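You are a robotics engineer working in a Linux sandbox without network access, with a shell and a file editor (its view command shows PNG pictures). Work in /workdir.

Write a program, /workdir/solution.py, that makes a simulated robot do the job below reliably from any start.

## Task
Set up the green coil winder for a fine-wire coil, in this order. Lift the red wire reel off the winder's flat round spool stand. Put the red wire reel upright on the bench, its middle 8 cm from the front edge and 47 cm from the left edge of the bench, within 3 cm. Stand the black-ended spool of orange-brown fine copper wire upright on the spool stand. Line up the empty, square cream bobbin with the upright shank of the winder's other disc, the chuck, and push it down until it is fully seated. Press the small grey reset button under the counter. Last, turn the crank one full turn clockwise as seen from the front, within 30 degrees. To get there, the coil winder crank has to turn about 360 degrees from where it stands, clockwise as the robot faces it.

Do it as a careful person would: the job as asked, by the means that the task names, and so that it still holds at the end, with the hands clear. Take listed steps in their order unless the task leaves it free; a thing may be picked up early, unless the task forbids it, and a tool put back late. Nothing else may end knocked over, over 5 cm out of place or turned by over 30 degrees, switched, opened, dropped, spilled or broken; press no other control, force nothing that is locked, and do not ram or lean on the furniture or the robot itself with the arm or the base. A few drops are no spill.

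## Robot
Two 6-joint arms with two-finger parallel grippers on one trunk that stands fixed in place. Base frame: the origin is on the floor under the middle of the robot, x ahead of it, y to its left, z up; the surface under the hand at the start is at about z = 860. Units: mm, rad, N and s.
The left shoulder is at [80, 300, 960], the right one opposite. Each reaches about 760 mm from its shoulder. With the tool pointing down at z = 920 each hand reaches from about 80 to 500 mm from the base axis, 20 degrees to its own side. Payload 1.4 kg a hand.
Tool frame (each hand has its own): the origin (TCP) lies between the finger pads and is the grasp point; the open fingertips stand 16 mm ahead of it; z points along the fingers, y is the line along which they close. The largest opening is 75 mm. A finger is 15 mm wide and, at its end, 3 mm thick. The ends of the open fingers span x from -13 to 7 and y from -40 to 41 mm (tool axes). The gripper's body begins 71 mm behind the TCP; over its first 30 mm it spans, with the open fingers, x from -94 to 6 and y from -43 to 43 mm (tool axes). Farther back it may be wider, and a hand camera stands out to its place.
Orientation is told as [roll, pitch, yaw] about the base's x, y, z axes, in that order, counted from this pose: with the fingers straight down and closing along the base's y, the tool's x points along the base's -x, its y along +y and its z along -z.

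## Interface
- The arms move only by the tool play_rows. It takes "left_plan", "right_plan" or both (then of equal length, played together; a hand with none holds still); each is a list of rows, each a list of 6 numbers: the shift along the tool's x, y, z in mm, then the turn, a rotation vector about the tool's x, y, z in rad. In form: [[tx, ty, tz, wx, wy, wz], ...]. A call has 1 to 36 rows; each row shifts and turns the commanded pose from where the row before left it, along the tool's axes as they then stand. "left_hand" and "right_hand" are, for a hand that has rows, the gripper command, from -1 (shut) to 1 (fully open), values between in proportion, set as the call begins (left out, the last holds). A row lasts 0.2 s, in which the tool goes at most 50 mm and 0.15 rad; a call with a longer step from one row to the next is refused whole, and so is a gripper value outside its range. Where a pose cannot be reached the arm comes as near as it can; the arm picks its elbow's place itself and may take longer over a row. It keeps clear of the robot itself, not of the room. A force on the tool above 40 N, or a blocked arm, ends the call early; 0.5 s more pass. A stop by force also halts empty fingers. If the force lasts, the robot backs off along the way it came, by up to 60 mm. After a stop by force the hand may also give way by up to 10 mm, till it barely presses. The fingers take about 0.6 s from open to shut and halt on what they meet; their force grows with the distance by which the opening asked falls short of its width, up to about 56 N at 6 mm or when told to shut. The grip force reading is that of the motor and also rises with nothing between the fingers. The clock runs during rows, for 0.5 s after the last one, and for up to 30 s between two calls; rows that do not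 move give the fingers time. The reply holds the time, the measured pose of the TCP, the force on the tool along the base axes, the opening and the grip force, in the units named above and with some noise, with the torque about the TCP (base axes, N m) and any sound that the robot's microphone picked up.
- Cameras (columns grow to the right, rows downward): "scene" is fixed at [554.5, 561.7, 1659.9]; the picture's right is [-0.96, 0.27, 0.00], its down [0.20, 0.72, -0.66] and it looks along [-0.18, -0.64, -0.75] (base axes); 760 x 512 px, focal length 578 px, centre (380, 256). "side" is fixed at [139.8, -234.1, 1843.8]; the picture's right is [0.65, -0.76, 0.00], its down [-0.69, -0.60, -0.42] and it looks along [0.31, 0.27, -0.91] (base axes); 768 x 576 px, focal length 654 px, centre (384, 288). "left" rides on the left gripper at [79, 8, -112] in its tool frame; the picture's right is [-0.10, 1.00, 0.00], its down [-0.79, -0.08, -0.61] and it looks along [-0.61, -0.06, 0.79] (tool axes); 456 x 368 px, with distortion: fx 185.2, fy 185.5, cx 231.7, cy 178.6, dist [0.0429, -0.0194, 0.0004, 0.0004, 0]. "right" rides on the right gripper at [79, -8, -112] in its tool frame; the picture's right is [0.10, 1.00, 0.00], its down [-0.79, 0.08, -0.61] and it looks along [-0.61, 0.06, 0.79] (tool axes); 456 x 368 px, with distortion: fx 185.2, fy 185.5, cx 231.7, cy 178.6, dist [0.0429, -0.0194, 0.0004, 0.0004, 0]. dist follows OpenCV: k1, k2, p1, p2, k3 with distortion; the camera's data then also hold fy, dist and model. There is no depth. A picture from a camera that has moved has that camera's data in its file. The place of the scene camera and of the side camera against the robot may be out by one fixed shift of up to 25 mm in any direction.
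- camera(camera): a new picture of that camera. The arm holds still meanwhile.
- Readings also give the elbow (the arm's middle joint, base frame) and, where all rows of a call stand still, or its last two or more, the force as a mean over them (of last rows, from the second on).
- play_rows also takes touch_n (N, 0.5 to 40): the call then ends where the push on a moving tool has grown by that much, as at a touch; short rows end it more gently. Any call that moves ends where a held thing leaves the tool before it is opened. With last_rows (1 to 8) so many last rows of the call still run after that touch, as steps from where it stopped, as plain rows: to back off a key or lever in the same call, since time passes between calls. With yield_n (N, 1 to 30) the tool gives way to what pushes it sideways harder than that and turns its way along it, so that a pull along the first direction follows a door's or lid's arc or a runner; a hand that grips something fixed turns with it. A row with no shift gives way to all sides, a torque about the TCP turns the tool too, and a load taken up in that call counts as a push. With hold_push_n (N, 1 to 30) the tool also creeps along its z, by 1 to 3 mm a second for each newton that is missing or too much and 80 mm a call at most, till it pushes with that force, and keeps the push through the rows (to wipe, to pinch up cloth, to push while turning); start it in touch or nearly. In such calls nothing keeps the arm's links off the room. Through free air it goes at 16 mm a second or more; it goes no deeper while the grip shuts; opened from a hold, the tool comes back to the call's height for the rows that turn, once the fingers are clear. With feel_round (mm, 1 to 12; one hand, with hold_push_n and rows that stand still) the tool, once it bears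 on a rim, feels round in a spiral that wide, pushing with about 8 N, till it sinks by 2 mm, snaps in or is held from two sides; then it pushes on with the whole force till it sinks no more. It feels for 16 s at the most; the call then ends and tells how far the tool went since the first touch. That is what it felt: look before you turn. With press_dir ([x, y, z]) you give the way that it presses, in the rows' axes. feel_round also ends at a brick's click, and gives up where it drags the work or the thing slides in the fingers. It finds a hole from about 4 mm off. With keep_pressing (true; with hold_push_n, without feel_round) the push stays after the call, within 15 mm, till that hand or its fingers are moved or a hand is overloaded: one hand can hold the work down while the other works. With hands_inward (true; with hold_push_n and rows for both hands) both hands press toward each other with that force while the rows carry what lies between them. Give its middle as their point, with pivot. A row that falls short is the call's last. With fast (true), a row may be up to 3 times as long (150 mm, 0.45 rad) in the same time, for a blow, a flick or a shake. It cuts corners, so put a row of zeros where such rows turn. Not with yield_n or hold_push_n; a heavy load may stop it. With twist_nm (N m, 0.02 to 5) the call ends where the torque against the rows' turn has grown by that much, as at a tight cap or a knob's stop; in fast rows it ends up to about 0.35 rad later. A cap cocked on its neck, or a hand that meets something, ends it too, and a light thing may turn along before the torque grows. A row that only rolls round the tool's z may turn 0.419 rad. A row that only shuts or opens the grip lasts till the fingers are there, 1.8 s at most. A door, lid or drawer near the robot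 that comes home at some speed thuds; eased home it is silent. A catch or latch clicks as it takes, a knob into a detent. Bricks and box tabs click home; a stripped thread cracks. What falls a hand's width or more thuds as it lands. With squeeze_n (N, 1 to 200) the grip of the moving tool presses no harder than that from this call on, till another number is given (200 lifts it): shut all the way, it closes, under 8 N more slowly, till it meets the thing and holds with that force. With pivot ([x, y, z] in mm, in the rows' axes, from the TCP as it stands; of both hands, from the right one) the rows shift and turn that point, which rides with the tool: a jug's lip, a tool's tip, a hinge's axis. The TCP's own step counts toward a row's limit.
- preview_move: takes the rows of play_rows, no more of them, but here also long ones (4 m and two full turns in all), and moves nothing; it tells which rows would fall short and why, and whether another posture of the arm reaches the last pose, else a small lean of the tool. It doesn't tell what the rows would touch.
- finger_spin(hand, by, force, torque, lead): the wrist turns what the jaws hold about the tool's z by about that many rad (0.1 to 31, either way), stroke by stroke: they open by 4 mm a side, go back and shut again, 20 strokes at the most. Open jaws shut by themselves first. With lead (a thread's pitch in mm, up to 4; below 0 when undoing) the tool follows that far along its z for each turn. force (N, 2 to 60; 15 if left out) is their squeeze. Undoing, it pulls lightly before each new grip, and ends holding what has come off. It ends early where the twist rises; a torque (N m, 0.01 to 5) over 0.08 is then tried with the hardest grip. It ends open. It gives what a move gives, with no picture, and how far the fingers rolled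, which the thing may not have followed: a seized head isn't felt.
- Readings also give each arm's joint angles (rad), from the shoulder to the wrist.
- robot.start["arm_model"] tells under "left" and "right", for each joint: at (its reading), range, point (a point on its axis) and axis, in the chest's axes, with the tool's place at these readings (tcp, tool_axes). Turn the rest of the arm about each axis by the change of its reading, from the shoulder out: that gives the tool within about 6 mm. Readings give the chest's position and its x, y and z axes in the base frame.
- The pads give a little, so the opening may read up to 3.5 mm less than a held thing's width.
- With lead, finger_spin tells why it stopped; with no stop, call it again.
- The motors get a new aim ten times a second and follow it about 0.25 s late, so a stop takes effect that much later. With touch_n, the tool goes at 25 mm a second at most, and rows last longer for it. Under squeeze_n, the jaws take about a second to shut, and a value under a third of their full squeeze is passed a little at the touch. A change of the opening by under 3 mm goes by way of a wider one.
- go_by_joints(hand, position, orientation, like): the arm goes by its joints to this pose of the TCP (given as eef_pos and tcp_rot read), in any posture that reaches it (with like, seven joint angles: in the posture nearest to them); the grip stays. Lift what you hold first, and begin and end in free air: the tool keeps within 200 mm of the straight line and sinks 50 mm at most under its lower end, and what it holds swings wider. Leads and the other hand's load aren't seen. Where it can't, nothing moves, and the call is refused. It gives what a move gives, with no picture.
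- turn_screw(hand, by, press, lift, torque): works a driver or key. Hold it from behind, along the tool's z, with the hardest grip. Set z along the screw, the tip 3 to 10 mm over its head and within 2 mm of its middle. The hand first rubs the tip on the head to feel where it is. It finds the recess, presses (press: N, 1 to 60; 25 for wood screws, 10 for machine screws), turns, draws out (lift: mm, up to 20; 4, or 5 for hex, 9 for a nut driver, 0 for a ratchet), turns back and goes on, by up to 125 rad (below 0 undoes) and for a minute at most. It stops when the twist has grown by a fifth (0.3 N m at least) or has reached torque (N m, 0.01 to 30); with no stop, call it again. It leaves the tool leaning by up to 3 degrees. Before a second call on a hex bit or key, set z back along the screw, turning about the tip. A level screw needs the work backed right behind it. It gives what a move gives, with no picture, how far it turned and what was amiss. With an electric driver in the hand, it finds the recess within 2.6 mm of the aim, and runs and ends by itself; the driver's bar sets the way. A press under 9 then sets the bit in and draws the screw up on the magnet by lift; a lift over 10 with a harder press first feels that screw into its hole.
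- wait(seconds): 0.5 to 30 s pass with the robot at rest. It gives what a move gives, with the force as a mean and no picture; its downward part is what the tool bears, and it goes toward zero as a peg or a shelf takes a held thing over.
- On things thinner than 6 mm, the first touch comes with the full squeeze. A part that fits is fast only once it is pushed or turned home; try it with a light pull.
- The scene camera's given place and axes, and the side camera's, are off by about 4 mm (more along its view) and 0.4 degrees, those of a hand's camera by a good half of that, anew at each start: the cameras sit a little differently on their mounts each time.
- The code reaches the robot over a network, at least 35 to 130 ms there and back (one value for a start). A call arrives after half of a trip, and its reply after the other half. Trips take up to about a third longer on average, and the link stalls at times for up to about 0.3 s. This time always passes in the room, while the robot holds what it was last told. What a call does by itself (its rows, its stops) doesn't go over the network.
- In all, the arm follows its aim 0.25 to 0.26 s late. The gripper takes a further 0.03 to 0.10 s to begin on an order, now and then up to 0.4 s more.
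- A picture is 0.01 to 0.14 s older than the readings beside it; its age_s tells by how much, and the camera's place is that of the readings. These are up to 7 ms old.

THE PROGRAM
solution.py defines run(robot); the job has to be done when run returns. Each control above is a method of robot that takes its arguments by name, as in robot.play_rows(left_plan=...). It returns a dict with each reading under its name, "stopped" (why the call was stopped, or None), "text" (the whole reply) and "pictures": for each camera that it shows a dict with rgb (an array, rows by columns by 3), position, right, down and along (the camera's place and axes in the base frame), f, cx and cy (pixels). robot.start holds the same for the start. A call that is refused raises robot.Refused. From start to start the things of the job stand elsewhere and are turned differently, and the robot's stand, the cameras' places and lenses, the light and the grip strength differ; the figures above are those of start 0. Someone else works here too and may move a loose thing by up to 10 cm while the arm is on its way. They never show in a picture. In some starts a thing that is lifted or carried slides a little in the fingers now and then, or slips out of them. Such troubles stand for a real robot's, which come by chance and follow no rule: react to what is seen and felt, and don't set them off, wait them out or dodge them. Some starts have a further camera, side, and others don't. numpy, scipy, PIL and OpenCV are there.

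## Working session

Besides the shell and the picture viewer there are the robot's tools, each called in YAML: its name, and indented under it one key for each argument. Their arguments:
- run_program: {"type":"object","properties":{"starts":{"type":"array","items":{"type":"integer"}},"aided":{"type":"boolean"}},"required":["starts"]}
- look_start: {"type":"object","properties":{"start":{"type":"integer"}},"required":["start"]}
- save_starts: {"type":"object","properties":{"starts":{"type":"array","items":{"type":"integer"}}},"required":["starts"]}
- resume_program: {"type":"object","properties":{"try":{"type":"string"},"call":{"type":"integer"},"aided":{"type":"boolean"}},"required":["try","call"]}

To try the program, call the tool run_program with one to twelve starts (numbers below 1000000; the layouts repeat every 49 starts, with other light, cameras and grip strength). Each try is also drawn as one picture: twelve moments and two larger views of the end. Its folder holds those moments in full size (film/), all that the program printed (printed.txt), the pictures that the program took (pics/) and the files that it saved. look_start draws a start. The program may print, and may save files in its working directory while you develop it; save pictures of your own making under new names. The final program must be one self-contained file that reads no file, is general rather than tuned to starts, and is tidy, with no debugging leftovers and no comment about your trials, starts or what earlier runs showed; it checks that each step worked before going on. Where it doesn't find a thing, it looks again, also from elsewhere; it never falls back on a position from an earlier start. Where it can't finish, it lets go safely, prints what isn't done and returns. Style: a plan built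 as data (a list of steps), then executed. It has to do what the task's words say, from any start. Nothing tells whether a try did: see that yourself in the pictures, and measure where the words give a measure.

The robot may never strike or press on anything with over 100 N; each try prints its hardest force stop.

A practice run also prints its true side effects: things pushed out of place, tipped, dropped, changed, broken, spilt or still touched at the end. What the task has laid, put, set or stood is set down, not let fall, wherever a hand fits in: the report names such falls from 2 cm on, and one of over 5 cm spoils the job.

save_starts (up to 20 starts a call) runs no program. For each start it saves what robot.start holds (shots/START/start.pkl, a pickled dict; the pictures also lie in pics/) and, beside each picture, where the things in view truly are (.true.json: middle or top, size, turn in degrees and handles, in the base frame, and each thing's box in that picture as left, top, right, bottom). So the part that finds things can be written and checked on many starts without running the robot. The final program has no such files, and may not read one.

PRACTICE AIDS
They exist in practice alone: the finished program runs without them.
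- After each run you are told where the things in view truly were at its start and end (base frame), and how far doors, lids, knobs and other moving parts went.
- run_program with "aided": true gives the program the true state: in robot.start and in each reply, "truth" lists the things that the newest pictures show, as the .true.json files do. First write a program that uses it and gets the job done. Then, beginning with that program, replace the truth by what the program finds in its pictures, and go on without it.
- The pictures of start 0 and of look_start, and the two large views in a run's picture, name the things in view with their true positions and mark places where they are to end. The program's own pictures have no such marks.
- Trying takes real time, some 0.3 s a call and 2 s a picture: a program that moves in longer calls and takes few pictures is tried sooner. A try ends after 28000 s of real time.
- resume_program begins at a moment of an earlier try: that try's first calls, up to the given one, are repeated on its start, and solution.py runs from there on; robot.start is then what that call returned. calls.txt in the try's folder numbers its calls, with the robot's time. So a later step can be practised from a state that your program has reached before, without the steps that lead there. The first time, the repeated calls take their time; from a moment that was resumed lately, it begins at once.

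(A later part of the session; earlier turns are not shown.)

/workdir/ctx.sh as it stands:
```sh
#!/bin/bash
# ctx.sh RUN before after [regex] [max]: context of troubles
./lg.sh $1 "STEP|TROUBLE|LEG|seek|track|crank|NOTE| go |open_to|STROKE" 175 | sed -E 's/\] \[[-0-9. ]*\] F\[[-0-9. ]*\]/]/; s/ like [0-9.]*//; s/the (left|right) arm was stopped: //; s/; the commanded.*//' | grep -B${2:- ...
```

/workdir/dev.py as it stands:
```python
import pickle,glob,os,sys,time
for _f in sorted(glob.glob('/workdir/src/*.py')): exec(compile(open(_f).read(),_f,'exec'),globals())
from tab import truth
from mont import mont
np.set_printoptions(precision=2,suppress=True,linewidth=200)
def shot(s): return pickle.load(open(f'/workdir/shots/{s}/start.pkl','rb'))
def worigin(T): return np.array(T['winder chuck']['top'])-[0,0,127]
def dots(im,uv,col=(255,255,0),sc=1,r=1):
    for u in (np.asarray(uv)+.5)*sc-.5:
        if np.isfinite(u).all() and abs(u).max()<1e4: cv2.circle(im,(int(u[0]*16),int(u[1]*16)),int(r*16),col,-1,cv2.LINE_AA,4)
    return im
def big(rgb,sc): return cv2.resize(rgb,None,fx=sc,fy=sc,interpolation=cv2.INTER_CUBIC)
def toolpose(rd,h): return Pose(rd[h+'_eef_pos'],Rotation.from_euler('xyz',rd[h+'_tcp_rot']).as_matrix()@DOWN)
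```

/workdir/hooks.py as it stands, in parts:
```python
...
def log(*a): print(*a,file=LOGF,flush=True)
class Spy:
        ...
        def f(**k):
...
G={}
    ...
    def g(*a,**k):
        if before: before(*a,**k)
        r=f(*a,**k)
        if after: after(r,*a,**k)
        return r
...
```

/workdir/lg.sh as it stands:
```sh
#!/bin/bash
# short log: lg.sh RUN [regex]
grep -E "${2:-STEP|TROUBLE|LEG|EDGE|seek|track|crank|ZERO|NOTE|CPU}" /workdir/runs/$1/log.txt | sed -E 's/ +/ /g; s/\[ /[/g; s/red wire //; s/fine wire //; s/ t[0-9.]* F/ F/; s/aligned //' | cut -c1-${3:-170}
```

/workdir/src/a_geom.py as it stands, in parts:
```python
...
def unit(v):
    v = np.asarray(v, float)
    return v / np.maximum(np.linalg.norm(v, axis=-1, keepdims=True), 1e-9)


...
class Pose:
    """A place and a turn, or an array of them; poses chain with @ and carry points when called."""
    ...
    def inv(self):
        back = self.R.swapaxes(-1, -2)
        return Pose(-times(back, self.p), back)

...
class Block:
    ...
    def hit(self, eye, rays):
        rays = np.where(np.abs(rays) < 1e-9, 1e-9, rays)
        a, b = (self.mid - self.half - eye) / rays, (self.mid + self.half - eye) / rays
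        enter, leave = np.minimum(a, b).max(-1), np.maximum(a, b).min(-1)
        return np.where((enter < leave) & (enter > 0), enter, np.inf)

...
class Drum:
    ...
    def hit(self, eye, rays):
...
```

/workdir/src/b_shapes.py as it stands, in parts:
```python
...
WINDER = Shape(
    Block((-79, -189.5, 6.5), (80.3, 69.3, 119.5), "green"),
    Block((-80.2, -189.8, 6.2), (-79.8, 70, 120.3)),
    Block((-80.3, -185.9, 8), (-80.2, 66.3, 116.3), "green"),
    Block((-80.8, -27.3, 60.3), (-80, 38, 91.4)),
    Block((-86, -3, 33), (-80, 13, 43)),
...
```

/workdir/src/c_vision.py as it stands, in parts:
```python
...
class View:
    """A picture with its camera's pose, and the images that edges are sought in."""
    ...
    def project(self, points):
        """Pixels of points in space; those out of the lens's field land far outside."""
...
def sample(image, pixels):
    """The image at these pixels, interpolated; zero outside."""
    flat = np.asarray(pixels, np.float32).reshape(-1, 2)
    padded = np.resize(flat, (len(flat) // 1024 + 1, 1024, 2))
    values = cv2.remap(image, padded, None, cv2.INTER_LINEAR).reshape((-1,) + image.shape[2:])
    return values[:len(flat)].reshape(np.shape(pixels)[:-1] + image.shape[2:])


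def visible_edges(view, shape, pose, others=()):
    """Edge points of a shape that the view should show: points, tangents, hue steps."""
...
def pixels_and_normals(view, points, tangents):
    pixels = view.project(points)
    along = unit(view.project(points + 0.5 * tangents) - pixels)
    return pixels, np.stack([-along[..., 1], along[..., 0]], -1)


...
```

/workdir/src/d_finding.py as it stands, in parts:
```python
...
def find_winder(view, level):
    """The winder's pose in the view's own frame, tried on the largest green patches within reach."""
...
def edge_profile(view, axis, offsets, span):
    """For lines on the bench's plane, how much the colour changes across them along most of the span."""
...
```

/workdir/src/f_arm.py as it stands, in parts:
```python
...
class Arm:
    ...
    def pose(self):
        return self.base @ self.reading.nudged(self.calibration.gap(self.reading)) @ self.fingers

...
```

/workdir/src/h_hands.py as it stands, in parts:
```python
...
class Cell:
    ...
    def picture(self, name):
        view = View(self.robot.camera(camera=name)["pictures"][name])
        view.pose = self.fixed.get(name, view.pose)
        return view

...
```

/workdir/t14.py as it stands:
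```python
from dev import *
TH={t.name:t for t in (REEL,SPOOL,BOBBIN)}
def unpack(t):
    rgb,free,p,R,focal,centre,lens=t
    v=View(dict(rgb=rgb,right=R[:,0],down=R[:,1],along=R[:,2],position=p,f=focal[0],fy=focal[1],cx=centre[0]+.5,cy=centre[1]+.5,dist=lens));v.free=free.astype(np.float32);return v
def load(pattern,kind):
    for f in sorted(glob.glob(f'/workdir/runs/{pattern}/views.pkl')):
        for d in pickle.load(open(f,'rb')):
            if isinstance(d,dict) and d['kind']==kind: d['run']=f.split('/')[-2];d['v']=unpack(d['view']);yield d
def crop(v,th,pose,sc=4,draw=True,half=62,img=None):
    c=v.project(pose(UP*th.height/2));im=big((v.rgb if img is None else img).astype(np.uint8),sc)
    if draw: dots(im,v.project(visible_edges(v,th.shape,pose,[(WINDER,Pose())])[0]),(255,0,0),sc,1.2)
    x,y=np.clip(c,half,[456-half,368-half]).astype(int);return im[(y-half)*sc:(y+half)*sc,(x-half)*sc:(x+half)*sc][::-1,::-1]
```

```bash
cd /workdir; cut -c1-150 runs/021_start3/log.txt | head -20; ./lg.sh 021_start85 "seek|EDGE|CHUCK|LEG"; ./ctx.sh 021_start77 12 14
```

```text
STEP find the winder, the edges of the bench and the things
  l go 6 to [396.5 300.  985.   -0.5  -0.1   0.4] miss [-0.2  0.  -2.4] [ 0.   0.6 -0. ] t2.2 F[-1.7 -0.6 -0.8] w75.0 g0.0 
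  l go 8 to [ 269.9  340.1 1060.   -30.    45.     0. ] miss [-0.6  1.7 -1.2] [0.1 0.4 0.2] t4.7 F[1.  0.1 0.6] w75.0 g0.2 
  r go 6 to [ 399.4 -302.4  984.6    0.1    0.5   -0.4] miss [ 0.2 -0.4  0.6] [ 0.  -0.1  0. ] t6.7 F[-3.9  0.  -1.4] w75.0 g0.1 
  r go 8 to [ 269.9 -339.9 1060.    30.    45.     0. ] miss [-2.3  1.8 -1.3] [-0.1  0.2  0.2] t9.1 F[ 0.6 -1.2  2.7] w75.0 g0.1 
  l look#5 aligned True fix [-1.1 10.2  4. ] [ 4.8 -1.1 -1. ] doubt 9.5
  r look#6 aligned False fix [-2.3 -3.2 -0.2] [0.  0.1 0. ] doubt 20.4
TROUBLE an edge of the bench is not to be seen
  l look#9 aligned True fix [-1.   0.6  1.5] [-0.1  0.2 -0. ] doubt 7.7
  r look#10 aligned False fix [-0.1 -0.  -0.1] [ 0.  0. -0.] doubt 20.4
TROUBLE an edge of the bench is not to be seen
  l look#13 aligned True fix [0.8 0.4 0.2] [ 0.   0.  -0.1] doubt 6.8
  r look#14 aligned False fix [-0.   0.1 -0.1] [ 0.  0. -0.] doubt 20.4
TROUBLE an edge of the bench is not to be seen
CPU 9.698387825000001
EDGE -213.0
EDGE 220.0
seek reel [-3. -134.2 123.8] yaw -0.0 lean 0.3 TRUE mid [-4. -133. 141.] yaw 124.0 tilt 0
seek spool [-133.7 -21. 0.1] yaw -0.0 lean 0.2 TRUE mid [-134. -22. 25.] yaw 92.0 tilt 0
seek bobbin [137.1 68.5 0. ] yaw 54.0 lean 0.4 TRUE mid [134. 68. 22.] yaw 54.0 tilt 0
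LEG reel right hand [-0. -0. 27. -0. 50. 0.] take 0 leave 0 cost 1.1 to [-133. -250. 0.]
LEG reel right hand [-0.8 0.2 27.6 0. 51.4 -0. ] take 0 leave 0 cost 0.0 to [-133. -250. 0.]
LEG spool right hand [-0. -0. 35. -0. 50. 0.] take 15 leave 8 cost 0.0 to [20. -135. 124.]
LEG spool right hand [-2.8 -0.5 33. 0. 49.2 -0.2] take 0 leave 8 cost 0.0 to [20. -135. 124.]
 CHUCK -0.7 TRUE -0.0
 CHUCK -0.6 TRUE -0.0
 CHUCK -0.6 TRUE -0.0
 CHUCK -0.5 TRUE -0.0
 l go 1 to [103.1 140.8 50.4 10.2 55. 0. ] miss [-0.4 0. -0.1] w31.1 g0.5 
 l open_to 0 F[1.5 -0.9 -0.4] w14.9 g51.0
 l go 1 to [102.8 141. 50.8 10.1 55.2 -0.1] miss [-0.4 0.5 0.1] w14.9 g50.7 
 l go 6 to [102.8 141. 82.8 10.1 55.2 -0.1] miss [-0.8 -1.2 -4.7] w14.9 g50.9 
 l go 1 to [102.8 141. 82.8 10.1 55.2 -0.1] miss [0.3 -0.1 -1.3] w14.9 g50.8 
 track bobbin sup 0.67 n 136 mid [114. 125.7 51.4] yaw 10.3 lean 0.9 moved [0.9 -0.1 1. ] TRUE mid [115. 121. 53.] yaw 100.0 tilt 1
LEG bobbin left hand [-8.5 17.3 52.3 -0.3 55.8 -0.1] take 0 leave -0 cost 0.4 to [0. 0. 127.]
 l go 15 to [-8.5 17.3 221.3 -0.3 55.8 -0.1] miss [1.2 0.2 1. ] w14.9 g51.1 
 track bobbin sup 0.64 n 125 mid [0.3 -0.4 194.4] yaw -0.5 lean 0.8 moved [-0.3 -0.2 0.3] TRUE mid [1. -1. 193.] yaw 90.0 tilt 1
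 l go 12 to [-8.1 16.9 179.2 0.1 55.6 0.5] miss [0.3 -0.2 2.4] w14.9 g51.1 
 l go 1 to [-8.1 16.9 179.2 0.1 55.6 0.5] miss [0.7 -0.9 -0.2] w14.9 g50.6 
 track bobbin sup 0.56 n 112 mid [7. -1.4 150. ] yaw 0.5 lean 1.0 moved [4.8 -0.3 -0.4] TRUE mid [2. -1. 150.] yaw 90.0 tilt 1
TROUBLE the bobbin does not go down into its place
 l go 7 to [-6.2 16.5 220. 0.2 56. 0.2] miss [0.8 -0.4 -4.5] w14.9 g51.2 
 track bobbin sup 0.59 n 134 mid [2.5 -1.8 184.5] yaw 0.5 lean 0.9 moved [-4.1 0.3 -0. ] TRUE mid [2. -2. 184.] yaw 90.0 tilt 0
LEG bobbin left hand [-9. 17.7 52.4 -0.2 55.9 -0.2] take 0 leave -0 cost 0.4 to [0. 0. 127.]
 l go 2 to [-9. 17.7 221.4 -0.3 55.9 -0.2] miss [1.5 -0.4 -6.2] w14.9 g51.3 
 track bobbin sup 0.60 n 136 mid [0.4 -1.5 184.3] yaw -0.2 lean 0.6 moved [-0.2 0. 0.1] TRUE mid [0. -2. 183.] yaw 89.0 tilt 0
 l go 2 to [-8.7 17.4 221.4 -0.2 55.8 0. ] miss [0.5 0.5 0. ] w14.9 g50.5 
 track bobbin sup 0.65 n 137 mid [-0.4 -0.1 191.2] yaw -0.3 lean 0.1 moved [-0.4 0. 0.2] TRUE mid [-1. -1. 190.] yaw 89.0 tilt 0
 l go 11 to [-8.3 17.2 179.3 -0. 55.7 0.3] miss [1. -2. 1.4] w14.9 g51.4 
 l go 1 to [-8.3 17.2 179.3 -0. 55.7 0.3] miss [1.4 -1.1 -0.9] w14.9 g51.8 
 track bobbin sup 0.54 n 109 mid [5.7 -1.6 150. ] yaw -0.2 lean 0.5 moved [3.4 -0.2 -0.1] TRUE mid [2. -1. 150.] yaw 90.0 tilt 1
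 l go 1 to [-6. 16.1 179.8 -0.2 56. 0. ] miss [-0.1 0.9 2.5] w14.9 g50.6 
 l open_to 31 F[-1.5 0.6 -0.8] w31.0 g0.0
 l go 12 to [-56.2 17.4 230.6 -0.1 56. 0. ] miss [1. 0.2 -5. ] w31.0 g0.0 
 track bobbin sup 0.56 n 99 mid [2.5 -1.2 150.5] yaw -0.8 lean 0.3 moved [-3.3 -0.7 -2.2] TRUE mid [0. -1. 149.] yaw 90.0 tilt 0
```

```bash
cd /workdir && cat t12.py t12m.py; cat > t28.py <<'EOF'
from t14 import *
ds=list(load(sys.argv[1],'survey'))[:4];vs=[d['v'] for d in ds]
off=np.arange(-110.0,-420,-1);ims=[]
for v in vs:
    p=edge_profile(v,0,off,np.arange(-450.,150,6));print(np.round(p[60:140:4],2), np.nanmax(p))
off=np.arange(110.,520)
for v in vs:
    p=edge_profile(v,1,off,np.arange(-170.,350,6));print(np.round(p[80:140:4],2), np.nanmax(p))
    im=v.rgb.astype(np.uint8).copy()
    dots(im,v.project(np.array([(-210,y,0) for y in range(-450,220,15)]+[(x,220,0) for x in range(-210,350,15)],float)),(255,0,0),1,1)
    dots(im,v.project(visible_edges(v,WINDER,Pose())[0]),(255,255,0),1,.6)
    ims.append(cv2.resize(im,(600,int(600*im.shape[0]/im.shape[1]))))
H=max(i.shape[0] for i in ims);ims=[np.pad(i,((0,H-i.shape[0]),(0,0),(0,0))) for i in ims]
while len(ims)<4: ims.append(ims[0]*0)
cv2.imwrite('v/a.png',np.vstack([np.hstack(ims[:2]),np.hstack(ims[2:])])[...,::-1])
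EOF
python t28.py 021_start3
```

```text
from dev import *
N={'insulated wire reel':REEL,'fine copper wire spool':SPOOL,'coil bobbin':BOBBIN}
class R: pass
def world(s):
    r=R();r.start=shot(s);T=truth(s);O=worigin(T);arms=[Arm(r,h) for h in('left','right')]
    for a in arms: a.base=Pose(-O)
    room=Room(arms);room.front,room.left=-210,220
    for n,th in N.items():
        t=T[n];room.places[th]=standing(np.array(t['centre'])*[1,1,0]+[0,0,t['foot_top_z'][0]]-O,t['yaw'])
    return room,O
if __name__=='__main__':
  for s in range(int(sys.argv[1]),49,2):
    room,O=world(s);line=f'{s:2d} {O[:2].astype(int)}';t0=time.time()
    for th,goal in((REEL,Spot(Pose((-130,-250,0)))),(SPOOL,Spot(Pose(STAND))),(BOBBIN,Spot(Pose(CHUCK),38))):
        line+=' |'
        if th is not BOBBIN: room.places[th]=goal.pose;continue
        for k in range(3):
            try: l=choose_leg(room,th,goal)
            except Trouble as e: line+=' FAIL';room.places[th]=goal.pose;break
            line+=f' {l.arm.hand[0]}{l.hold.tilt:.0f}/{l.take:.0f}/{l.leave:.0f}:{l.cost:.0f}'+(f' s{l.hold.short:.0f}h{l.hold.high:.0f}k{(l.take-room.places[th].yaw+45)%90-45:.0f}' if th.square else '');room.places[th]=l.goal.pose
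            if l.goal is goal: break
            line+=f' @{l.goal.pose.p[:2].astype(int)}'
    print(line,f'{time.time()-t0:.0f}s',flush=True)
from t12 import *
for s in range(int(sys.argv[1]),49,2):
    room,O=world(s);line=f'{s:2d} {O[:2].astype(int)}';t0=time.time()
    for th,goal in((REEL,Spot(Pose((-130,-250,0)))),(SPOOL,Spot(Pose(STAND))),(BOBBIN,Spot(Pose(CHUCK)))):
        line+=' |'
        for k in range(3):
            try: l=choose_leg(room,th,goal)
            except Trouble as e: line+=' FAIL';room.places[th]=goal.pose;break
            line+=f' {l.arm.hand[0]}{aim_of(l.grip.pose.inv)[4]:.0f}/{-l.grip.pose.inv.p[0]:.0f}/{th.height-l.grip.pose.inv.p[2]:.0f}k{(l.take-room.places[th].yaw+45)%90-45 if th.square else 0:.0f}:{l.cost:.0f}';room.places[th]=l.goal.pose
            if l.goal is goal: break
    print(line,flush=True)
[0.04 0.04 0.05 0.05 0.06 0.06 0.05 0.06 0.15 0.23 0.26 0.11 0.06 0.05 0.05 0.04 0.04 0.05 0.04 0.05] 0.29263416
[0.04 0.05 0.06 0.05 0.05 0.06 0.06 0.04 0.13 0.14 0.23 0.5  0.27 0.06 0.04 0.03 0.04 0.06 0.27 0.85] 1.0568408
[0.04 0.05 0.05 0.04 0.04 0.04 0.04 0.07 0.07 0.08 0.06 0.18 0.25 0.17 0.06 0.03 0.03 0.03 0.05 0.08] 0.62847424
[0.05 0.05 0.04 0.04 0.03 0.04 0.03 0.04 0.04 0.04 0.04 0.05 0.06 0.07 0.06 0.05 0.04 0.03 0.04 0.05] 0.16924898
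[0.03  nan  nan  nan  nan  nan  nan  nan  nan  nan  nan  nan  nan  nan  nan] 0.1830325722694397
[0.02 0.03 0.04 0.04 0.02  nan  nan  nan  nan  nan  nan  nan  nan  nan  nan] 0.33572208881378174
[0.02 0.03 0.03 0.02 0.03 0.03 0.05 0.21 0.52 0.77 0.56 0.24 0.05 0.02 0.01] 0.7714985609054565
[0.07 0.07 0.07 0.07 0.05 0.05 0.05 0.04 0.05 0.04 0.03 0.03 0.02 0.02 0.02] 0.1925384
```

View /workdir/v/a.png

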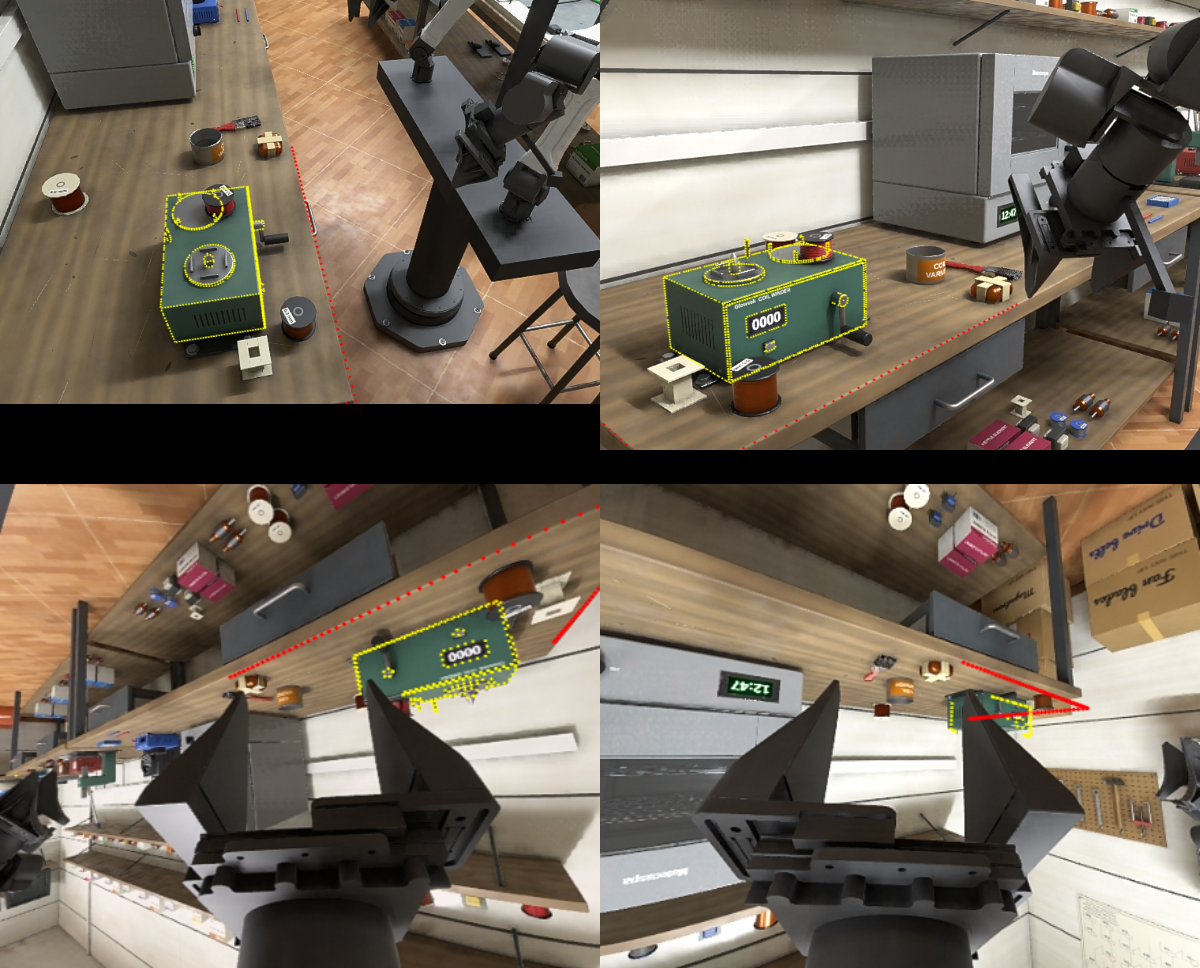

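```bash
cd /workdir && cat > t29.py <<'EOF'
from t14 import *
import collections
P=[]
for s in range(49):
    st=shot(s)
    for n in ('scene','side'):
        if n in st['pictures']:
            v=View(st['pictures'][n]);f=find_winder(v,860)
            if f.support>.48:
                v.pose=f.pose.inv@v.pose
                P.append((f's{s}',n,edge_profile(v,0,np.arange(-110.,-420,-1),np.arange(-450.,150,6)),edge_profile(v,1,np.arange(110.,520),np.arange(-170.,350,6))))
R=collections.defaultdict(list)
for d in load('0[12]*','survey'): R[d['run']].append(d['v'])
for run,vs in R.items():
    vs=vs[:4] if vs[3:] and vs[3].rgb.shape[0]==368 else vs[:3]
    for n,v in zip(['scene','side'][:len(vs)-2]+['left','right'],vs):
        P.append((run,n,edge_profile(v,0,np.arange(-110.,-420,-1),np.arange(-450.,150,6)),edge_profile(v,1,np.arange(110.,520),np.arange(-170.,350,6))))
pickle.dump(P,open('edges.pkl','wb'))
EOF
python t29.py; cat > t30.py <<'EOF'
import pickle,numpy as np,collections
P=pickle.load(open('edges.pkl','rb'))
for thr in (.12,.15,.2,.25):
  print('thr',thr)
  for ax,off,true in ((2,np.arange(-110.,-420,-1),-210),(3,np.arange(110.,520),220)):
    for n in ('scene','side','left','right'):
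        E=[]
        for p in P:
            if p[1]!=n: continue
            c=np.nan_to_num(p[ax]);k=np.flatnonzero(c>thr)
            E.append(np.nan if not len(k) else off[k[0]+c[k[0]:k[0]+9].argmax()]-true)
        E=np.array(E);print('  ',true,n,len(E),'none',np.isnan(E).sum(),'good',(abs(E)<=10).sum(),'bad',E[abs(E)>10].astype(int).tolist())
EOF
python t30.py
```

```text
thr 0.12
   -210 scene 75 none 0 good 39 bad [61, 60, 65, 62, 60, 61, 62, 84, 66, 62, 89, 58, 64, 66, 60, 64, 90, 65, 87, 64, 62, 62, 89, 63, 62, 60, 89, 62, 62, 63, 91, 62, 61, 64, 61, 50]
   -210 side 66 none 0 good 32 bad [60, 67, 59, 93, 77, 63, 66, 59, 87, 54, 65, 60, 88, 64, 33, 86, 63, 92, 62, 63, 61, 62, 64, 62, 93, 62, 87, 60, 66, 71, 63, 64, 53, 92]
   -210 left 26 none 0 good 26 bad []
   -210 right 26 none 0 good 24 bad [-12, -76]
   220 scene 75 none 2 good 64 bad [-91, -102, -102, -98, -98, -103, -91, -91, -91]
   220 side 66 none 0 good 39 bad [-99, -99, -97, -38, -101, -103, -99, -101, -95, -96, -92, -94, -39, -97, -97, -92, -101, -95, -102, -98, -98, -104, -98, -102, -98, -94, -98]
   220 left 26 none 0 good 12 bad [-104, -104, -96, -98, -102, -104, -39, -99, -102, -102, -31, -97, -102, -37]
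   220 right 26 none 12 good 4 bad [-52, -97, 21, -24, -58, -56, -101, -21, -15, -53]
thr 0.15
   -210 scene 75 none 0 good 64 bad [65, 84, 66, 62, 89, 64, 90, 86, 89, 62, 51]
   -210 side 66 none 0 good 52 bad [60, 33, 82, 59, 84, 65, 71, 92, 93, 87, 60, 71, 92, -16]
   -210 left 26 none 0 good 26 bad []
   -210 right 26 none 0 good 24 bad [-12, -76]
   220 scene 75 none 2 good 66 bad [-91, -97, -98, -103, -91, -91, -91]
   220 side 66 none 2 good 42 bad [-99, -20, -97, -38, -101, -103, -101, -95, -25, -92, -94, -39, -97, -97, -92, -95, -98, -98, -104, -98, -98, -98]
   220 left 26 none 0 good 12 bad [-104, -104, -95, -97, -102, -104, -39, -99, -102, -102, -31, -95, -102, -23]
   220 right 26 none 21 good 0 bad [-53, -56, -101, -13, -45]
thr 0.2
   -210 scene 75 none 0 good 74 bad [89]
   -210 side 66 none 0 good 56 bad [60, 59, 84, 65, 57, 92, 93, 87, 75, -17]
   -210 left 26 none 0 good 25 bad [-27]
   -210 right 26 none 1 good 24 bad [-56]
   220 scene 75 none 7 good 67 bad [-96]
   220 side 66 none 3 good 49 bad [-16, -97, -38, -95, -103, -101, -92, -39, -97, -62, -95, -98, -98, -98]
   220 left 26 none 0 good 22 bad [-93, -96, -99, -92]
   220 right 26 none 23 good 0 bad [-53, -56, -45]
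thr 0.25
   -210 scene 75 none 0 good 73 bad [-46, 89]
   -210 side 66 none 0 good 57 bad [60, 59, 84, 39, 92, 93, 87, 75, -17]
   -210 left 26 none 0 good 25 bad [-27]
   -210 right 26 none 1 good 23 bad [-49, -56]
   220 scene 75 none 8 good 66 bad [-95]
   220 side 66 none 4 good 51 bad [-97, -38, -94, 29, -101, -39, -97, -50, -98, -98, -98]
   220 left 26 none 0 good 22 bad [-93, -96, -99, -92]
   220 right 26 none 26 good 0 bad []
```

```bash
cd /workdir && cat > t31.py <<'EOF'
from t14 import *
import collections
V=[]
for s in range(49):
    st=shot(s)
    for n in ('scene','side'):
        if n in st['pictures']:
            v=View(st['pictures'][n]);f=find_winder(v,860)
            if f.support>.48:
                v.pose=f.pose.inv@v.pose
                V.append((f's{s}',n,(v.rgb.astype(np.uint8),v.free>0,v.pose.p,v.pose.R,v.focal,v.centre,v.lens)))
R=collections.defaultdict(list)
for d in load('0[12]*','survey'): R[d['run']].append(d['view'])
for run,vs in R.items():
    vs=vs[:4] if vs[3:] and vs[3][0].shape[0]==368 else vs[:3]
    for n,v in zip(['scene','side'][:len(vs)-2]+['left','right'],vs): V.append((run,n,v))
pickle.dump(V,open('edgeviews.pkl','wb'))
EOF
python t31.py; cat > t32.py <<'EOF'
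from t14 import *
V=pickle.load(open('edgeviews.pkl','rb'))
def prof(view,axis,offsets,span):
    grid = np.zeros((len(offsets), len(span), 3))
    grid[..., axis], grid[..., 1 - axis] = offsets[:, None], span
    pixels,normals = pixels_and_normals(view,grid,np.eye(3)[1-axis])
    seen = (sample(view.free, pixels+3*normals) > 0.99) &(sample(view.free, pixels-3*normals) > 0.99) & (WINDER.hit(view.pose.p, unit(grid - view.pose.p))[1] < 0)
    col=np.log(view.soft+10);col+=2*(col-col.mean(2,keepdims=True))
    ch=(sample(col,pixels+1.5*normals)-sample(col,pixels-1.5*normals))*seen[...,None]
    best=np.zeros(len(offsets));k=np.arange(len(offsets))[:,None];j=np.arange(len(span))
    for slope in np.linspace(-.015,.015,7):
        i=np.clip(k+np.round(slope*(span-span.mean())).astype(int),0,len(offsets)-1)
        c,s=ch[i,j],seen[i,j]
        m=np.ma.median(np.ma.array(c,mask=~s[...,None]&[True]*3),axis=1).filled(0)
        best=np.maximum(best,np.linalg.norm(m,axis=1)*(s.sum(1)>20))
    return best
P=[]
for run,n,t in V:
    v=unpack(t);P.append((run,n,prof(v,0,np.arange(-110.,-420,-1),np.arange(-450.,150,6)),prof(v,1,np.arange(110.,520),np.arange(-170.,350,6))))
pickle.dump(P,open('edges.pkl','wb'))
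EOF
python t32.py; sed -i 's/(.12,.15,.2,.25)/(.08,.1,.13,.16)/' t30.py; python t30.py
```

```text
thr 0.08
   -210 scene 75 none 0 good 22 bad [62, 62, 69, 67, 62, 100, 62, 60, 59, 88, 59, 98, 100, 89, 58, 61, 97, 61, 61, 62, 97, 98, 61, 88, 51, 98, 61, 90, 82, 65, 61, 92, 60, 97, 61, 49, 63, 98, 63, 61, 64, 62, 63, 61, 98, 47, 63, 91, 64, 63, 47, 63, 63]
   -210 side 66 none 0 good 15 bad [61, 42, 60, 40, 61, 92, 63, 86, 93, 80, 65, 61, 93, 64, 91, 49, 93, 62, -209, 62, 62, 59, 61, 61, 61, 100, 62, 95, 69, 62, 38, 73, 27, 43, 48, 90, 94, 94, 97, 62, 100, 62, 63, 62, 62, 48, 94, 62, 29, 91, 62]
   -210 left 26 none 0 good 0 bad [99, 97, 97, 90, 98, 96, 98, 95, 98, 94, 98, 98, 100, 100, 98, 100, 98, 100, 99, 97, 91, 98, 98, 100, 95, 97]
   -210 right 26 none 0 good 0 bad [97, 95, 99, 94, 69, 93, 92, 100, 99, 99, 64, 96, 93, 95, 95, 73, 64, 98, 95, 97, 96, 63, 91, 97, 96, 98]
   220 scene 75 none 0 good 41 bad [-101, 131, -99, -92, -33, -23, -24, -12, -101, -97, -101, -97, -101, -100, -99, -51, -101, -100, -38, -100, -52, -101, -35, -101, -99, -99, -47, -97, -47, -97, -98, -47, -108, -97]
   220 side 66 none 0 good 36 bad [-99, -102, -95, -108, -102, -104, -99, -101, -97, -94, -93, -98, -100, -101, -100, -97, -70, -97, -106, -98, -99, -98, -95, -95, -104, -100, -98, -94, -19, -104]
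   220 left 26 none 0 good 3 bad [-109, -108, -104, -102, -95, -100, -102, -101, -104, -77, -101, -97, -96, -99, -103, -100, -96, -100, -104, -76, -105, -103, -97]
   220 right 26 none 0 good 0 bad [-105, -95, -100, -110, -98, -73, -106, -92, -92, -96, -98, -95, -92, -96, -91, -89, -91, -92, -86, -100, -92, -96, -100, -92, -88, -97]
thr 0.1
   -210 scene 75 none 0 good 50 bad [62, 69, 67, 100, 88, 98, 100, 89, 58, 61, 70, 97, 61, 88, 98, 90, 82, 92, 62, 29, 49, 63, 49, 61, 91]
   -210 side 66 none 1 good 39 bad [61, 30, 49, 32, 61, 92, 66, 52, 65, 61, 60, 49, 93, 62, 62, 59, 61, 100, 95, 69, 73, 27, 48, 97, 48, 91]
   -210 left 26 none 0 good 1 bad [99, 97, 97, 90, 98, 96, 98, 62, 98, 94, 98, 98, 100, 100, 98, 100, 98, 100, 99, 97, 98, 98, 100, 63, 97]
   -210 right 26 none 0 good 2 bad [95, 99, 94, 61, 93, 62, 100, 99, 99, 62, 96, 93, 95, 95, 63, 98, 95, 97, 96, 61, 63, 97, 96, 67]
   220 scene 75 none 0 good 53 bad [-101, 131, -99, -33, -23, -24, -12, -97, -101, -51, -100, -38, -101, -99, -99, -47, -97, -47, -97, -98, -47, -97]
   220 side 66 none 0 good 44 bad [-99, -17, -95, -108, -102, -104, -99, -101, -97, -93, -98, -101, -62, -97, -106, -98, -95, -95, -104, -94, -16, -101]
   220 left 26 none 0 good 4 bad [-109, -108, -104, -102, -95, -98, -102, -101, -104, -77, -101, -95, -96, -103, -100, -96, -99, -104, -76, -105, -103, -97]
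   220 right 26 none 0 good 0 bad [-105, -95, -100, -110, -98, -71, -106, -92, -92, -96, -98, -90, -91, -96, -85, -87, -91, -92, -86, -100, -92, -96, -100, -92, -34, -80]
thr 0.13
   -210 scene 75 none 0 good 65 bad [69, 88, 64, 75, 70, 97, 61, 88, 62, 92]
   -210 side 66 none 1 good 48 bad [61, 32, 92, 66, 52, 65, -165, 49, 93, 100, -29, 73, 27, 48, 97, 48, -12]
   -210 left 26 none 0 good 5 bad [65, 97, 97, 98, 96, 98, 13, 94, 98, 98, 100, 100, 65, 100, 98, 100, 66, 97, 98, 98, 100]
   -210 right 26 none 0 good 14 bad [95, 93, 100, 99, 99, 63, 95, 95, 98, 96, 64, 96]
   220 scene 75 none 1 good 59 bad [131, -99, -33, -23, -24, -12, -97, -51, -100, -38, -99, -99, -47, -47, -98]
   220 side 66 none 2 good 47 bad [-28, -95, -108, -102, -101, -97, -93, -101, -51, -97, -106, -98, -95, -95, -94, -14, -101]
   220 left 26 none 0 good 11 bad [-109, -104, -102, -95, -97, -101, -101, -104, -77, -95, -103, -96, -104, -76, -103]
   220 right 26 none 0 good 0 bad [-105, -95, -100, -110, -98, -70, -89, -92, -92, -96, -12, -85, -87, -96, -83, -84, -91, -91, -78, -100, -92, -96, -82, -91, -32, -72]
thr 0.16
   -210 scene 75 none 0 good 70 bad [70, 97, 88, 62, 92]
   -210 side 66 none 1 good 48 bad [61, 32, 92, 53, 52, 65, -165, 49, 93, 100, -189, 73, 27, 48, 97, 48, -13]
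   -210 left 26 none 0 good 10 bad [97, 98, 96, 13, 94, 98, 98, 100, 100, 100, 98, 100, 97, 98, 98, 100]
   -210 right 26 none 0 good 23 bad [100, 99, 96]
   220 scene 75 none 5 good 62 bad [131, -33, -23, -24, -12, -97, -51, -100]
   220 side 66 none 8 good 48 bad [259, -28, -40, -102, -101, -48, -97, 260, -12, -101]
   220 left 26 none 0 good 14 bad [-109, -104, -102, -96, -98, -101, -104, -83, -103, -94, -104, -103]
   220 right 26 none 0 good 3 bad [-105, -95, -100, -110, -13, -64, -49, -92, -96, -80, -83, -96, -60, -82, -85, -61, -100, -92, -90, -78, -85, -30, -51]
```

```bash
cd /workdir && cat > t33.py <<'EOF'
from t14 import *
V=pickle.load(open('edgeviews.pkl','rb'))
P=[]
for run,n,t in V:
    v=unpack(t);P.append((run,n,edge_profile(v,0,np.arange(-110.,-420,-1),np.arange(-450.,150,6)),edge_profile(v,1,np.arange(110.,520),np.arange(-170.,350,6))))
pickle.dump(P,open('edges.pkl','wb'))
EOF
python t33.py; cat > t34.py <<'EOF'
import pickle,numpy as np,collections,cv2
P=pickle.load(open('edges.pkl','rb'));G=collections.defaultdict(list)
for p in P: G[p[0]].append(p)
for cap,base in ((.4,.12),(.3,.12),(.3,.15)):
  print(cap,base)
  for ax,off,true in ((2,np.arange(-110.,-420,-1),-210),(3,np.arange(110.,520),220)):
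    for kind in 's0':
      out=[]
      for run,ps in G.items():
        if run[0]!=kind: continue
        S=sum(cv2.blur(np.nan_to_num(np.minimum(p[ax],cap)-base)[None],(5,1))[0] for p in ps if not(p[1]=='right' and run.endswith('t3')))
        k=S.argmax();out.append((off[k]-true,S[k],S[abs(off-off[k])>15].max()))
      o=np.array(out);g=abs(o[:,0])<=10
      print('  ',true,kind,len(o),'good',g.sum(),'score min/med',o[g,1].min().round(2),np.median(o[g,1]).round(2),'margin q',np.quantile(o[g,1]-o[g,2],[0,.1,.25,.5]).round(2),'err',o[g,0].min(),o[g,0].max(),'bad',o[~g].round(2).tolist())
EOF
python t34.py
```

```text
0.4 0.12
   -210 s 49 good 42 score min/med 0.24 0.47 margin q [0.   0.06 0.15 0.23] err -5.0 5.0 bad [[-35.0, 0.56, 0.47], [-175.0, 0.4, 0.32], [-165.0, 0.52, 0.24], [-197.0, 0.28, 0.27], [-132.0, 0.28, 0.28], [-188.0, 0.21, 0.16], [-188.0, 0.28, 0.24]]
   -210 0 26 good 14 score min/med 0.61 0.8 margin q [0.01 0.03 0.11 0.12] err -4.0 -1.0 bad [[-27.0, 0.59, 0.5], [-29.0, 0.78, 0.69], [-27.0, 0.65, 0.6], [-31.0, 0.5, 0.36], [-45.0, 0.47, 0.38], [-43.0, 0.49, 0.48], [-26.0, 0.73, 0.57], [-26.0, 0.77, 0.6], [-29.0, 0.76, 0.67], [-46.0, 0.44, 0.33], [-24.0, 0.86, 0.59], [-30.0, 1.05, 0.8]]
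   220 s 49 good 47 score min/med 0.25 0.52 margin q [0.05 0.18 0.24 0.31] err -7.0 10.0 bad [[-97.0, 0.17, 0.0], [33.0, 0.56, 0.4]]
   220 0 26 good 23 score min/med 0.46 0.78 margin q [0.41 0.45 0.51 0.57] err -4.0 3.0 bad [[-97.0, 0.34, 0.28], [-97.0, 0.42, 0.28], [-97.0, 0.33, 0.28]]
0.3 0.12
   -210 s 49 good 45 score min/med 0.18 0.35 margin q [0.   0.02 0.12 0.16] err -5.0 6.0 bad [[-33.0, 0.36, 0.36], [-175.0, 0.31, 0.25], [-163.0, 0.36, 0.22], [-188.0, 0.18, 0.16]]
   -210 0 26 good 19 score min/med 0.33 0.62 margin q [0.02 0.06 0.09 0.18] err -5.0 -1.0 bad [[-27.0, 0.4, 0.39], [-45.0, 0.29, 0.28], [-26.0, 0.53, 0.46], [-26.0, 0.53, 0.5], [-46.0, 0.29, 0.24], [-23.0, 0.63, 0.48], [-31.0, 0.71, 0.65]]
   220 s 49 good 47 score min/med 0.15 0.36 margin q [0.   0.08 0.16 0.21] err -8.0 5.0 bad [[-97.0, 0.15, 0.0], [32.0, 0.36, 0.32]]
   220 0 26 good 23 score min/med 0.3 0.51 margin q [0.11 0.31 0.34 0.4 ] err -4.0 3.0 bad [[-97.0, 0.32, 0.18], [-97.0, 0.34, 0.18], [-97.0, 0.3, 0.18]]
0.3 0.15
   -210 s 49 good 45 score min/med 0.14 0.29 margin q [0.   0.02 0.12 0.16] err -5.0 6.0 bad [[-33.0, 0.3, 0.3], [-175.0, 0.25, 0.19], [-163.0, 0.3, 0.16], [-188.0, 0.15, 0.13]]
   -210 0 26 good 19 score min/med 0.24 0.5 margin q [0.02 0.06 0.09 0.18] err -5.0 -1.0 bad [[-27.0, 0.28, 0.27], [-45.0, 0.2, 0.19], [-26.0, 0.44, 0.37], [-26.0, 0.44, 0.41], [-46.0, 0.2, 0.15], [-23.0, 0.51, 0.36], [-31.0, 0.59, 0.53]]
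   220 s 49 good 46 score min/med 0.09 0.3 margin q [0.   0.11 0.15 0.2 ] err -8.0 5.0 bad [[-97.0, 0.09, 0.0], [32.0, 0.3, 0.26], [28.0, 0.13, 0.13]]
   220 0 26 good 23 score min/med 0.21 0.39 margin q [0.11 0.31 0.34 0.4 ] err -4.0 3.0 bad [[-97.0, 0.23, 0.15], [-97.0, 0.25, 0.15], [-97.0, 0.21, 0.15]]
```

```bash
cd /workdir && cat > t34.py <<'EOF'
import pickle,numpy as np,collections,cv2
P=pickle.load(open('edges.pkl','rb'));G=collections.defaultdict(list)
for p in P: G[p[0]].append(p)
for dil,thr in ((1,.25),(1,.2),(5,.25),(5,.22),(5,.2),(7,.25),(7,.22)):
  print(dil,thr)
  for ax,off,true in ((2,np.arange(-110.,-420,-1),-210),(3,np.arange(110.,520),220)):
    for kind in 's0':
      out=[];none=0
      for run,ps in G.items():
        if run[0]!=kind: continue
        A=np.array([p[ax] for p in ps if not(p[1]=='right' and run.endswith('t3'))])
        D=np.ma.array(cv2.dilate(np.nan_to_num(A),np.ones((1,dil))),mask=np.isnan(A))
        c=np.ma.median(D,axis=0).filled(0)
        if c.max()<thr: none+=1;continue
        k=np.argmax(c>=thr);k+=c[k:k+12].argmax();out.append((run,off[k]-true,c[k]))
      print('  ',true,kind,'none',none,'good',sum(abs(e)<=10 for r,e,c in out),'weakest',round(min(c for r,e,c in out if abs(e)<=10),2),[(r,int(e),round(c,2)) for r,e,c in out if abs(e)>10])
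EOF
python t34.py | sed 's/np.float64//g'
```

```text
1 0.25
   -210 s none 0 good 46 weakest 0.27 [('s1', 60, np.float32(0.54)), ('s27', -12, np.float32(0.35)), ('s35', 81, np.float32(0.4))]
   -210 0 none 0 good 26 weakest 0.25 []
   220 s none 1 good 47 weakest 0.27 [('s17', -95, (0.29))]
   220 0 none 0 good 23 weakest 0.25 [('015_start3', -96, (0.3)), ('018_start3', -98, (0.34)), ('021_start3', -95, (0.29))]
1 0.2
   -210 s none 0 good 44 weakest 0.27 [('s1', 60, np.float32(0.54)), ('s9', 59, np.float32(0.24)), ('s27', 92, np.float32(0.25)), ('s35', 81, np.float32(0.4)), ('s36', 91, np.float32(0.24))]
   -210 0 none 0 good 26 weakest 0.25 []
   220 s none 0 good 46 weakest 0.29 [('s3', -97, (0.21)), ('s7', -17, (0.27)), ('s17', -95, (0.29))]
   220 0 none 0 good 23 weakest 0.25 [('015_start3', -96, (0.3)), ('018_start3', -98, (0.34)), ('021_start3', -95, (0.29))]
5 0.25
   -210 s none 0 good 46 weakest 0.29 [('s1', 62, np.float32(0.54)), ('s35', 83, np.float32(0.4)), ('s36', 91, np.float32(0.26))]
   -210 0 none 0 good 26 weakest 0.27 []
   220 s none 1 good 47 weakest 0.29 [('s17', -94, (0.3))]
   220 0 none 0 good 23 weakest 0.26 [('015_start3', -95, (0.31)), ('018_start3', -100, (0.34)), ('021_start3', -95, (0.33))]
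5 0.22
   -210 s none 0 good 44 weakest 0.29 [('s1', 62, np.float32(0.54)), ('s9', 61, np.float32(0.24)), ('s27', 94, np.float32(0.25)), ('s35', 83, np.float32(0.4)), ('s36', 91, np.float32(0.26))]
   -210 0 none 0 good 26 weakest 0.27 []
   220 s none 0 good 47 weakest 0.29 [('s3', -94, (0.24)), ('s17', -94, (0.3))]
   220 0 none 0 good 23 weakest 0.26 [('015_start3', -95, (0.31)), ('018_start3', -100, (0.34)), ('021_start3', -95, (0.33))]
5 0.2
   -210 s none 0 good 42 weakest 0.29 [('s1', 62, np.float32(0.54)), ('s9', 61, np.float32(0.24)), ('s12', 82, np.float32(0.2)), ('s27', 94, np.float32(0.25)), ('s35', 83, np.float32(0.4)), ('s36', 91, np.float32(0.26)), ('s37', 89, np.float32(0.2))]
   -210 0 none 0 good 26 weakest 0.27 []
   220 s none 0 good 46 weakest 0.29 [('s3', -94, (0.24)), ('s17', -94, (0.3)), ('s35', -99, (0.2))]
   220 0 none 0 good 23 weakest 0.26 [('015_start3', -95, (0.31)), ('018_start3', -100, (0.34)), ('021_start3', -95, (0.33))]
7 0.25
   -210 s none 0 good 46 weakest 0.29 [('s1', 63, np.float32(0.54)), ('s35', 84, np.float32(0.4)), ('s36', 92, np.float32(0.26))]
   -210 0 none 0 good 26 weakest 0.29 []
   220 s none 0 good 47 weakest 0.29 [('s3', -94, (0.26)), ('s17', -95, (0.3))]
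   220 0 none 0 good 23 weakest 0.26 [('015_start3', -96, (0.31)), ('018_start3', -101, (0.34)), ('021_start3', -95, (0.34))]
7 0.22
   -210 s none 0 good 44 weakest 0.29 [('s1', 63, np.float32(0.54)), ('s9', 62, np.float32(0.24)), ('s27', 95, np.float32(0.25)), ('s35', 84, np.float32(0.4)), ('s36', 92, np.float32(0.26))]
   -210 0 none 0 good 26 weakest 0.29 []
   220 s none 0 good 46 weakest 0.29 [('s3', -94, (0.26)), ('s17', -95, (0.3)), ('s35', -11, (0.5))]
   220 0 none 0 good 23 weakest 0.26 [('015_start3', -96, (0.31)), ('018_start3', -101, (0.34)), ('021_start3', -95, (0.34))]
```

```bash
cd /workdir && for r in runs/01[5-9]* runs/02*; do echo -n "$(basename $r) "; grep EDGE $r/log.txt | tr -d 'EDGE\n'; echo; done 2>/dev/null | paste - - - ; cat > t35.py <<'EOF'
from t14 import *
V=pickle.load(open('edgeviews.pkl','rb'));ims=[]
for run,n,ax,o in (('018_start3','left',1,122),('018_start3','side',1,122),('018_start3','scene',1,122),('s1','side',0,-150),('s17','side',1,125),('s35','side',0,-129)):
    t=[t for r,m,t in V if r==run and m==n][0];v=unpack(t);im=v.rgb.astype(np.uint8).copy()
    off=np.arange(110.,520) if ax else np.arange(-110.,-420,-1);span=np.arange(-170.,350,6) if ax else np.arange(-450.,150,6)
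    print(run,n,edge_profile(v,ax,off,span)[np.argmin(abs(off-o))])
    for oo in (o,(-210,220)[ax]):
        g=np.zeros((len(span),3));g[:,ax]=oo;g[:,1-ax]=span;dots(im,v.project(g[::2]),(255,0,0),1,1)
    ims.append(cv2.resize(im,(500,380)))
cv2.imwrite('v/a.png',np.vstack([np.hstack(ims[:3]),np.hstack(ims[3:])])[...,::-1])
EOF
python t35.py
```

```text
015_start1  -214.0 220.0	015_start11  -215.0 219.0	015_start19  -209.0 218.0
015_start23  -217.0 222.0	015_start26  -212.0 221.0	015_start3  -216.0 225.0
016_start3 	017_start3 	018_start3  -211.0 220.0
018_start58  -207.0 218.0	018_start68  -210.0 219.0	018_start77  -211.0 218.0
018_start79  -213.0 220.0	018_start81  -208.0 222.0	018_start88  -213.0 219.0
018_start96  -211.0 221.0	019_start68  -211.0 220.0	019_start79  -213.0 220.0
019_start88  -212.0 219.0	020_start1  -214.0 220.0	021_start3 
021_start68  -210.0 219.0	021_start77  -211.0 217.0	021_start79  -213.0 221.0
021_start85  -213.0 220.0	021_start88  -209.0 219.0	
018_start3 left 0.362978994846344
018_start3 side 0.33587658405303955
018_start3 scene 0.10525011271238327
s1 side 0.94289005
s17 side 0.19328251481056213
s35 side 0.72623146
```

View /workdir/v/a.png

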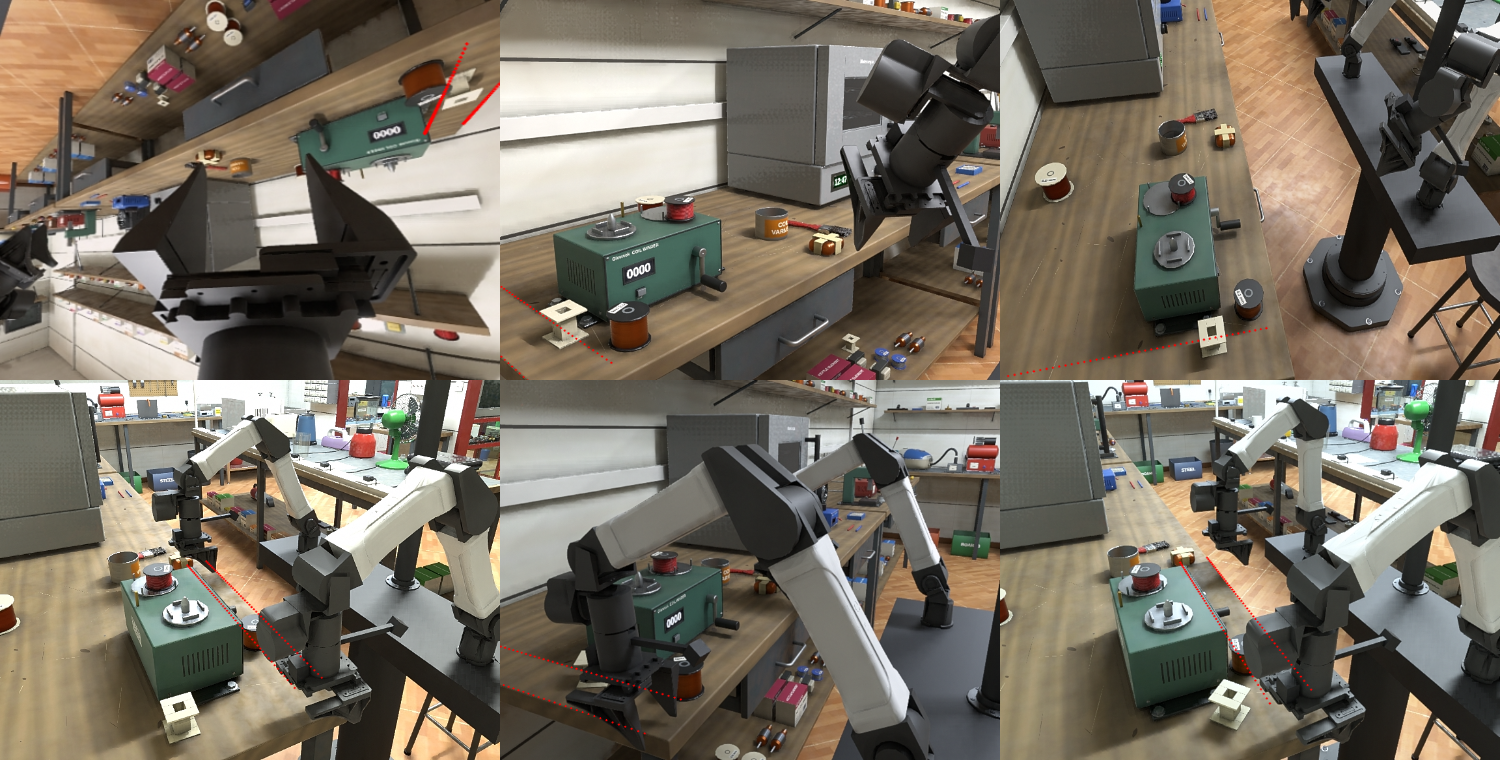

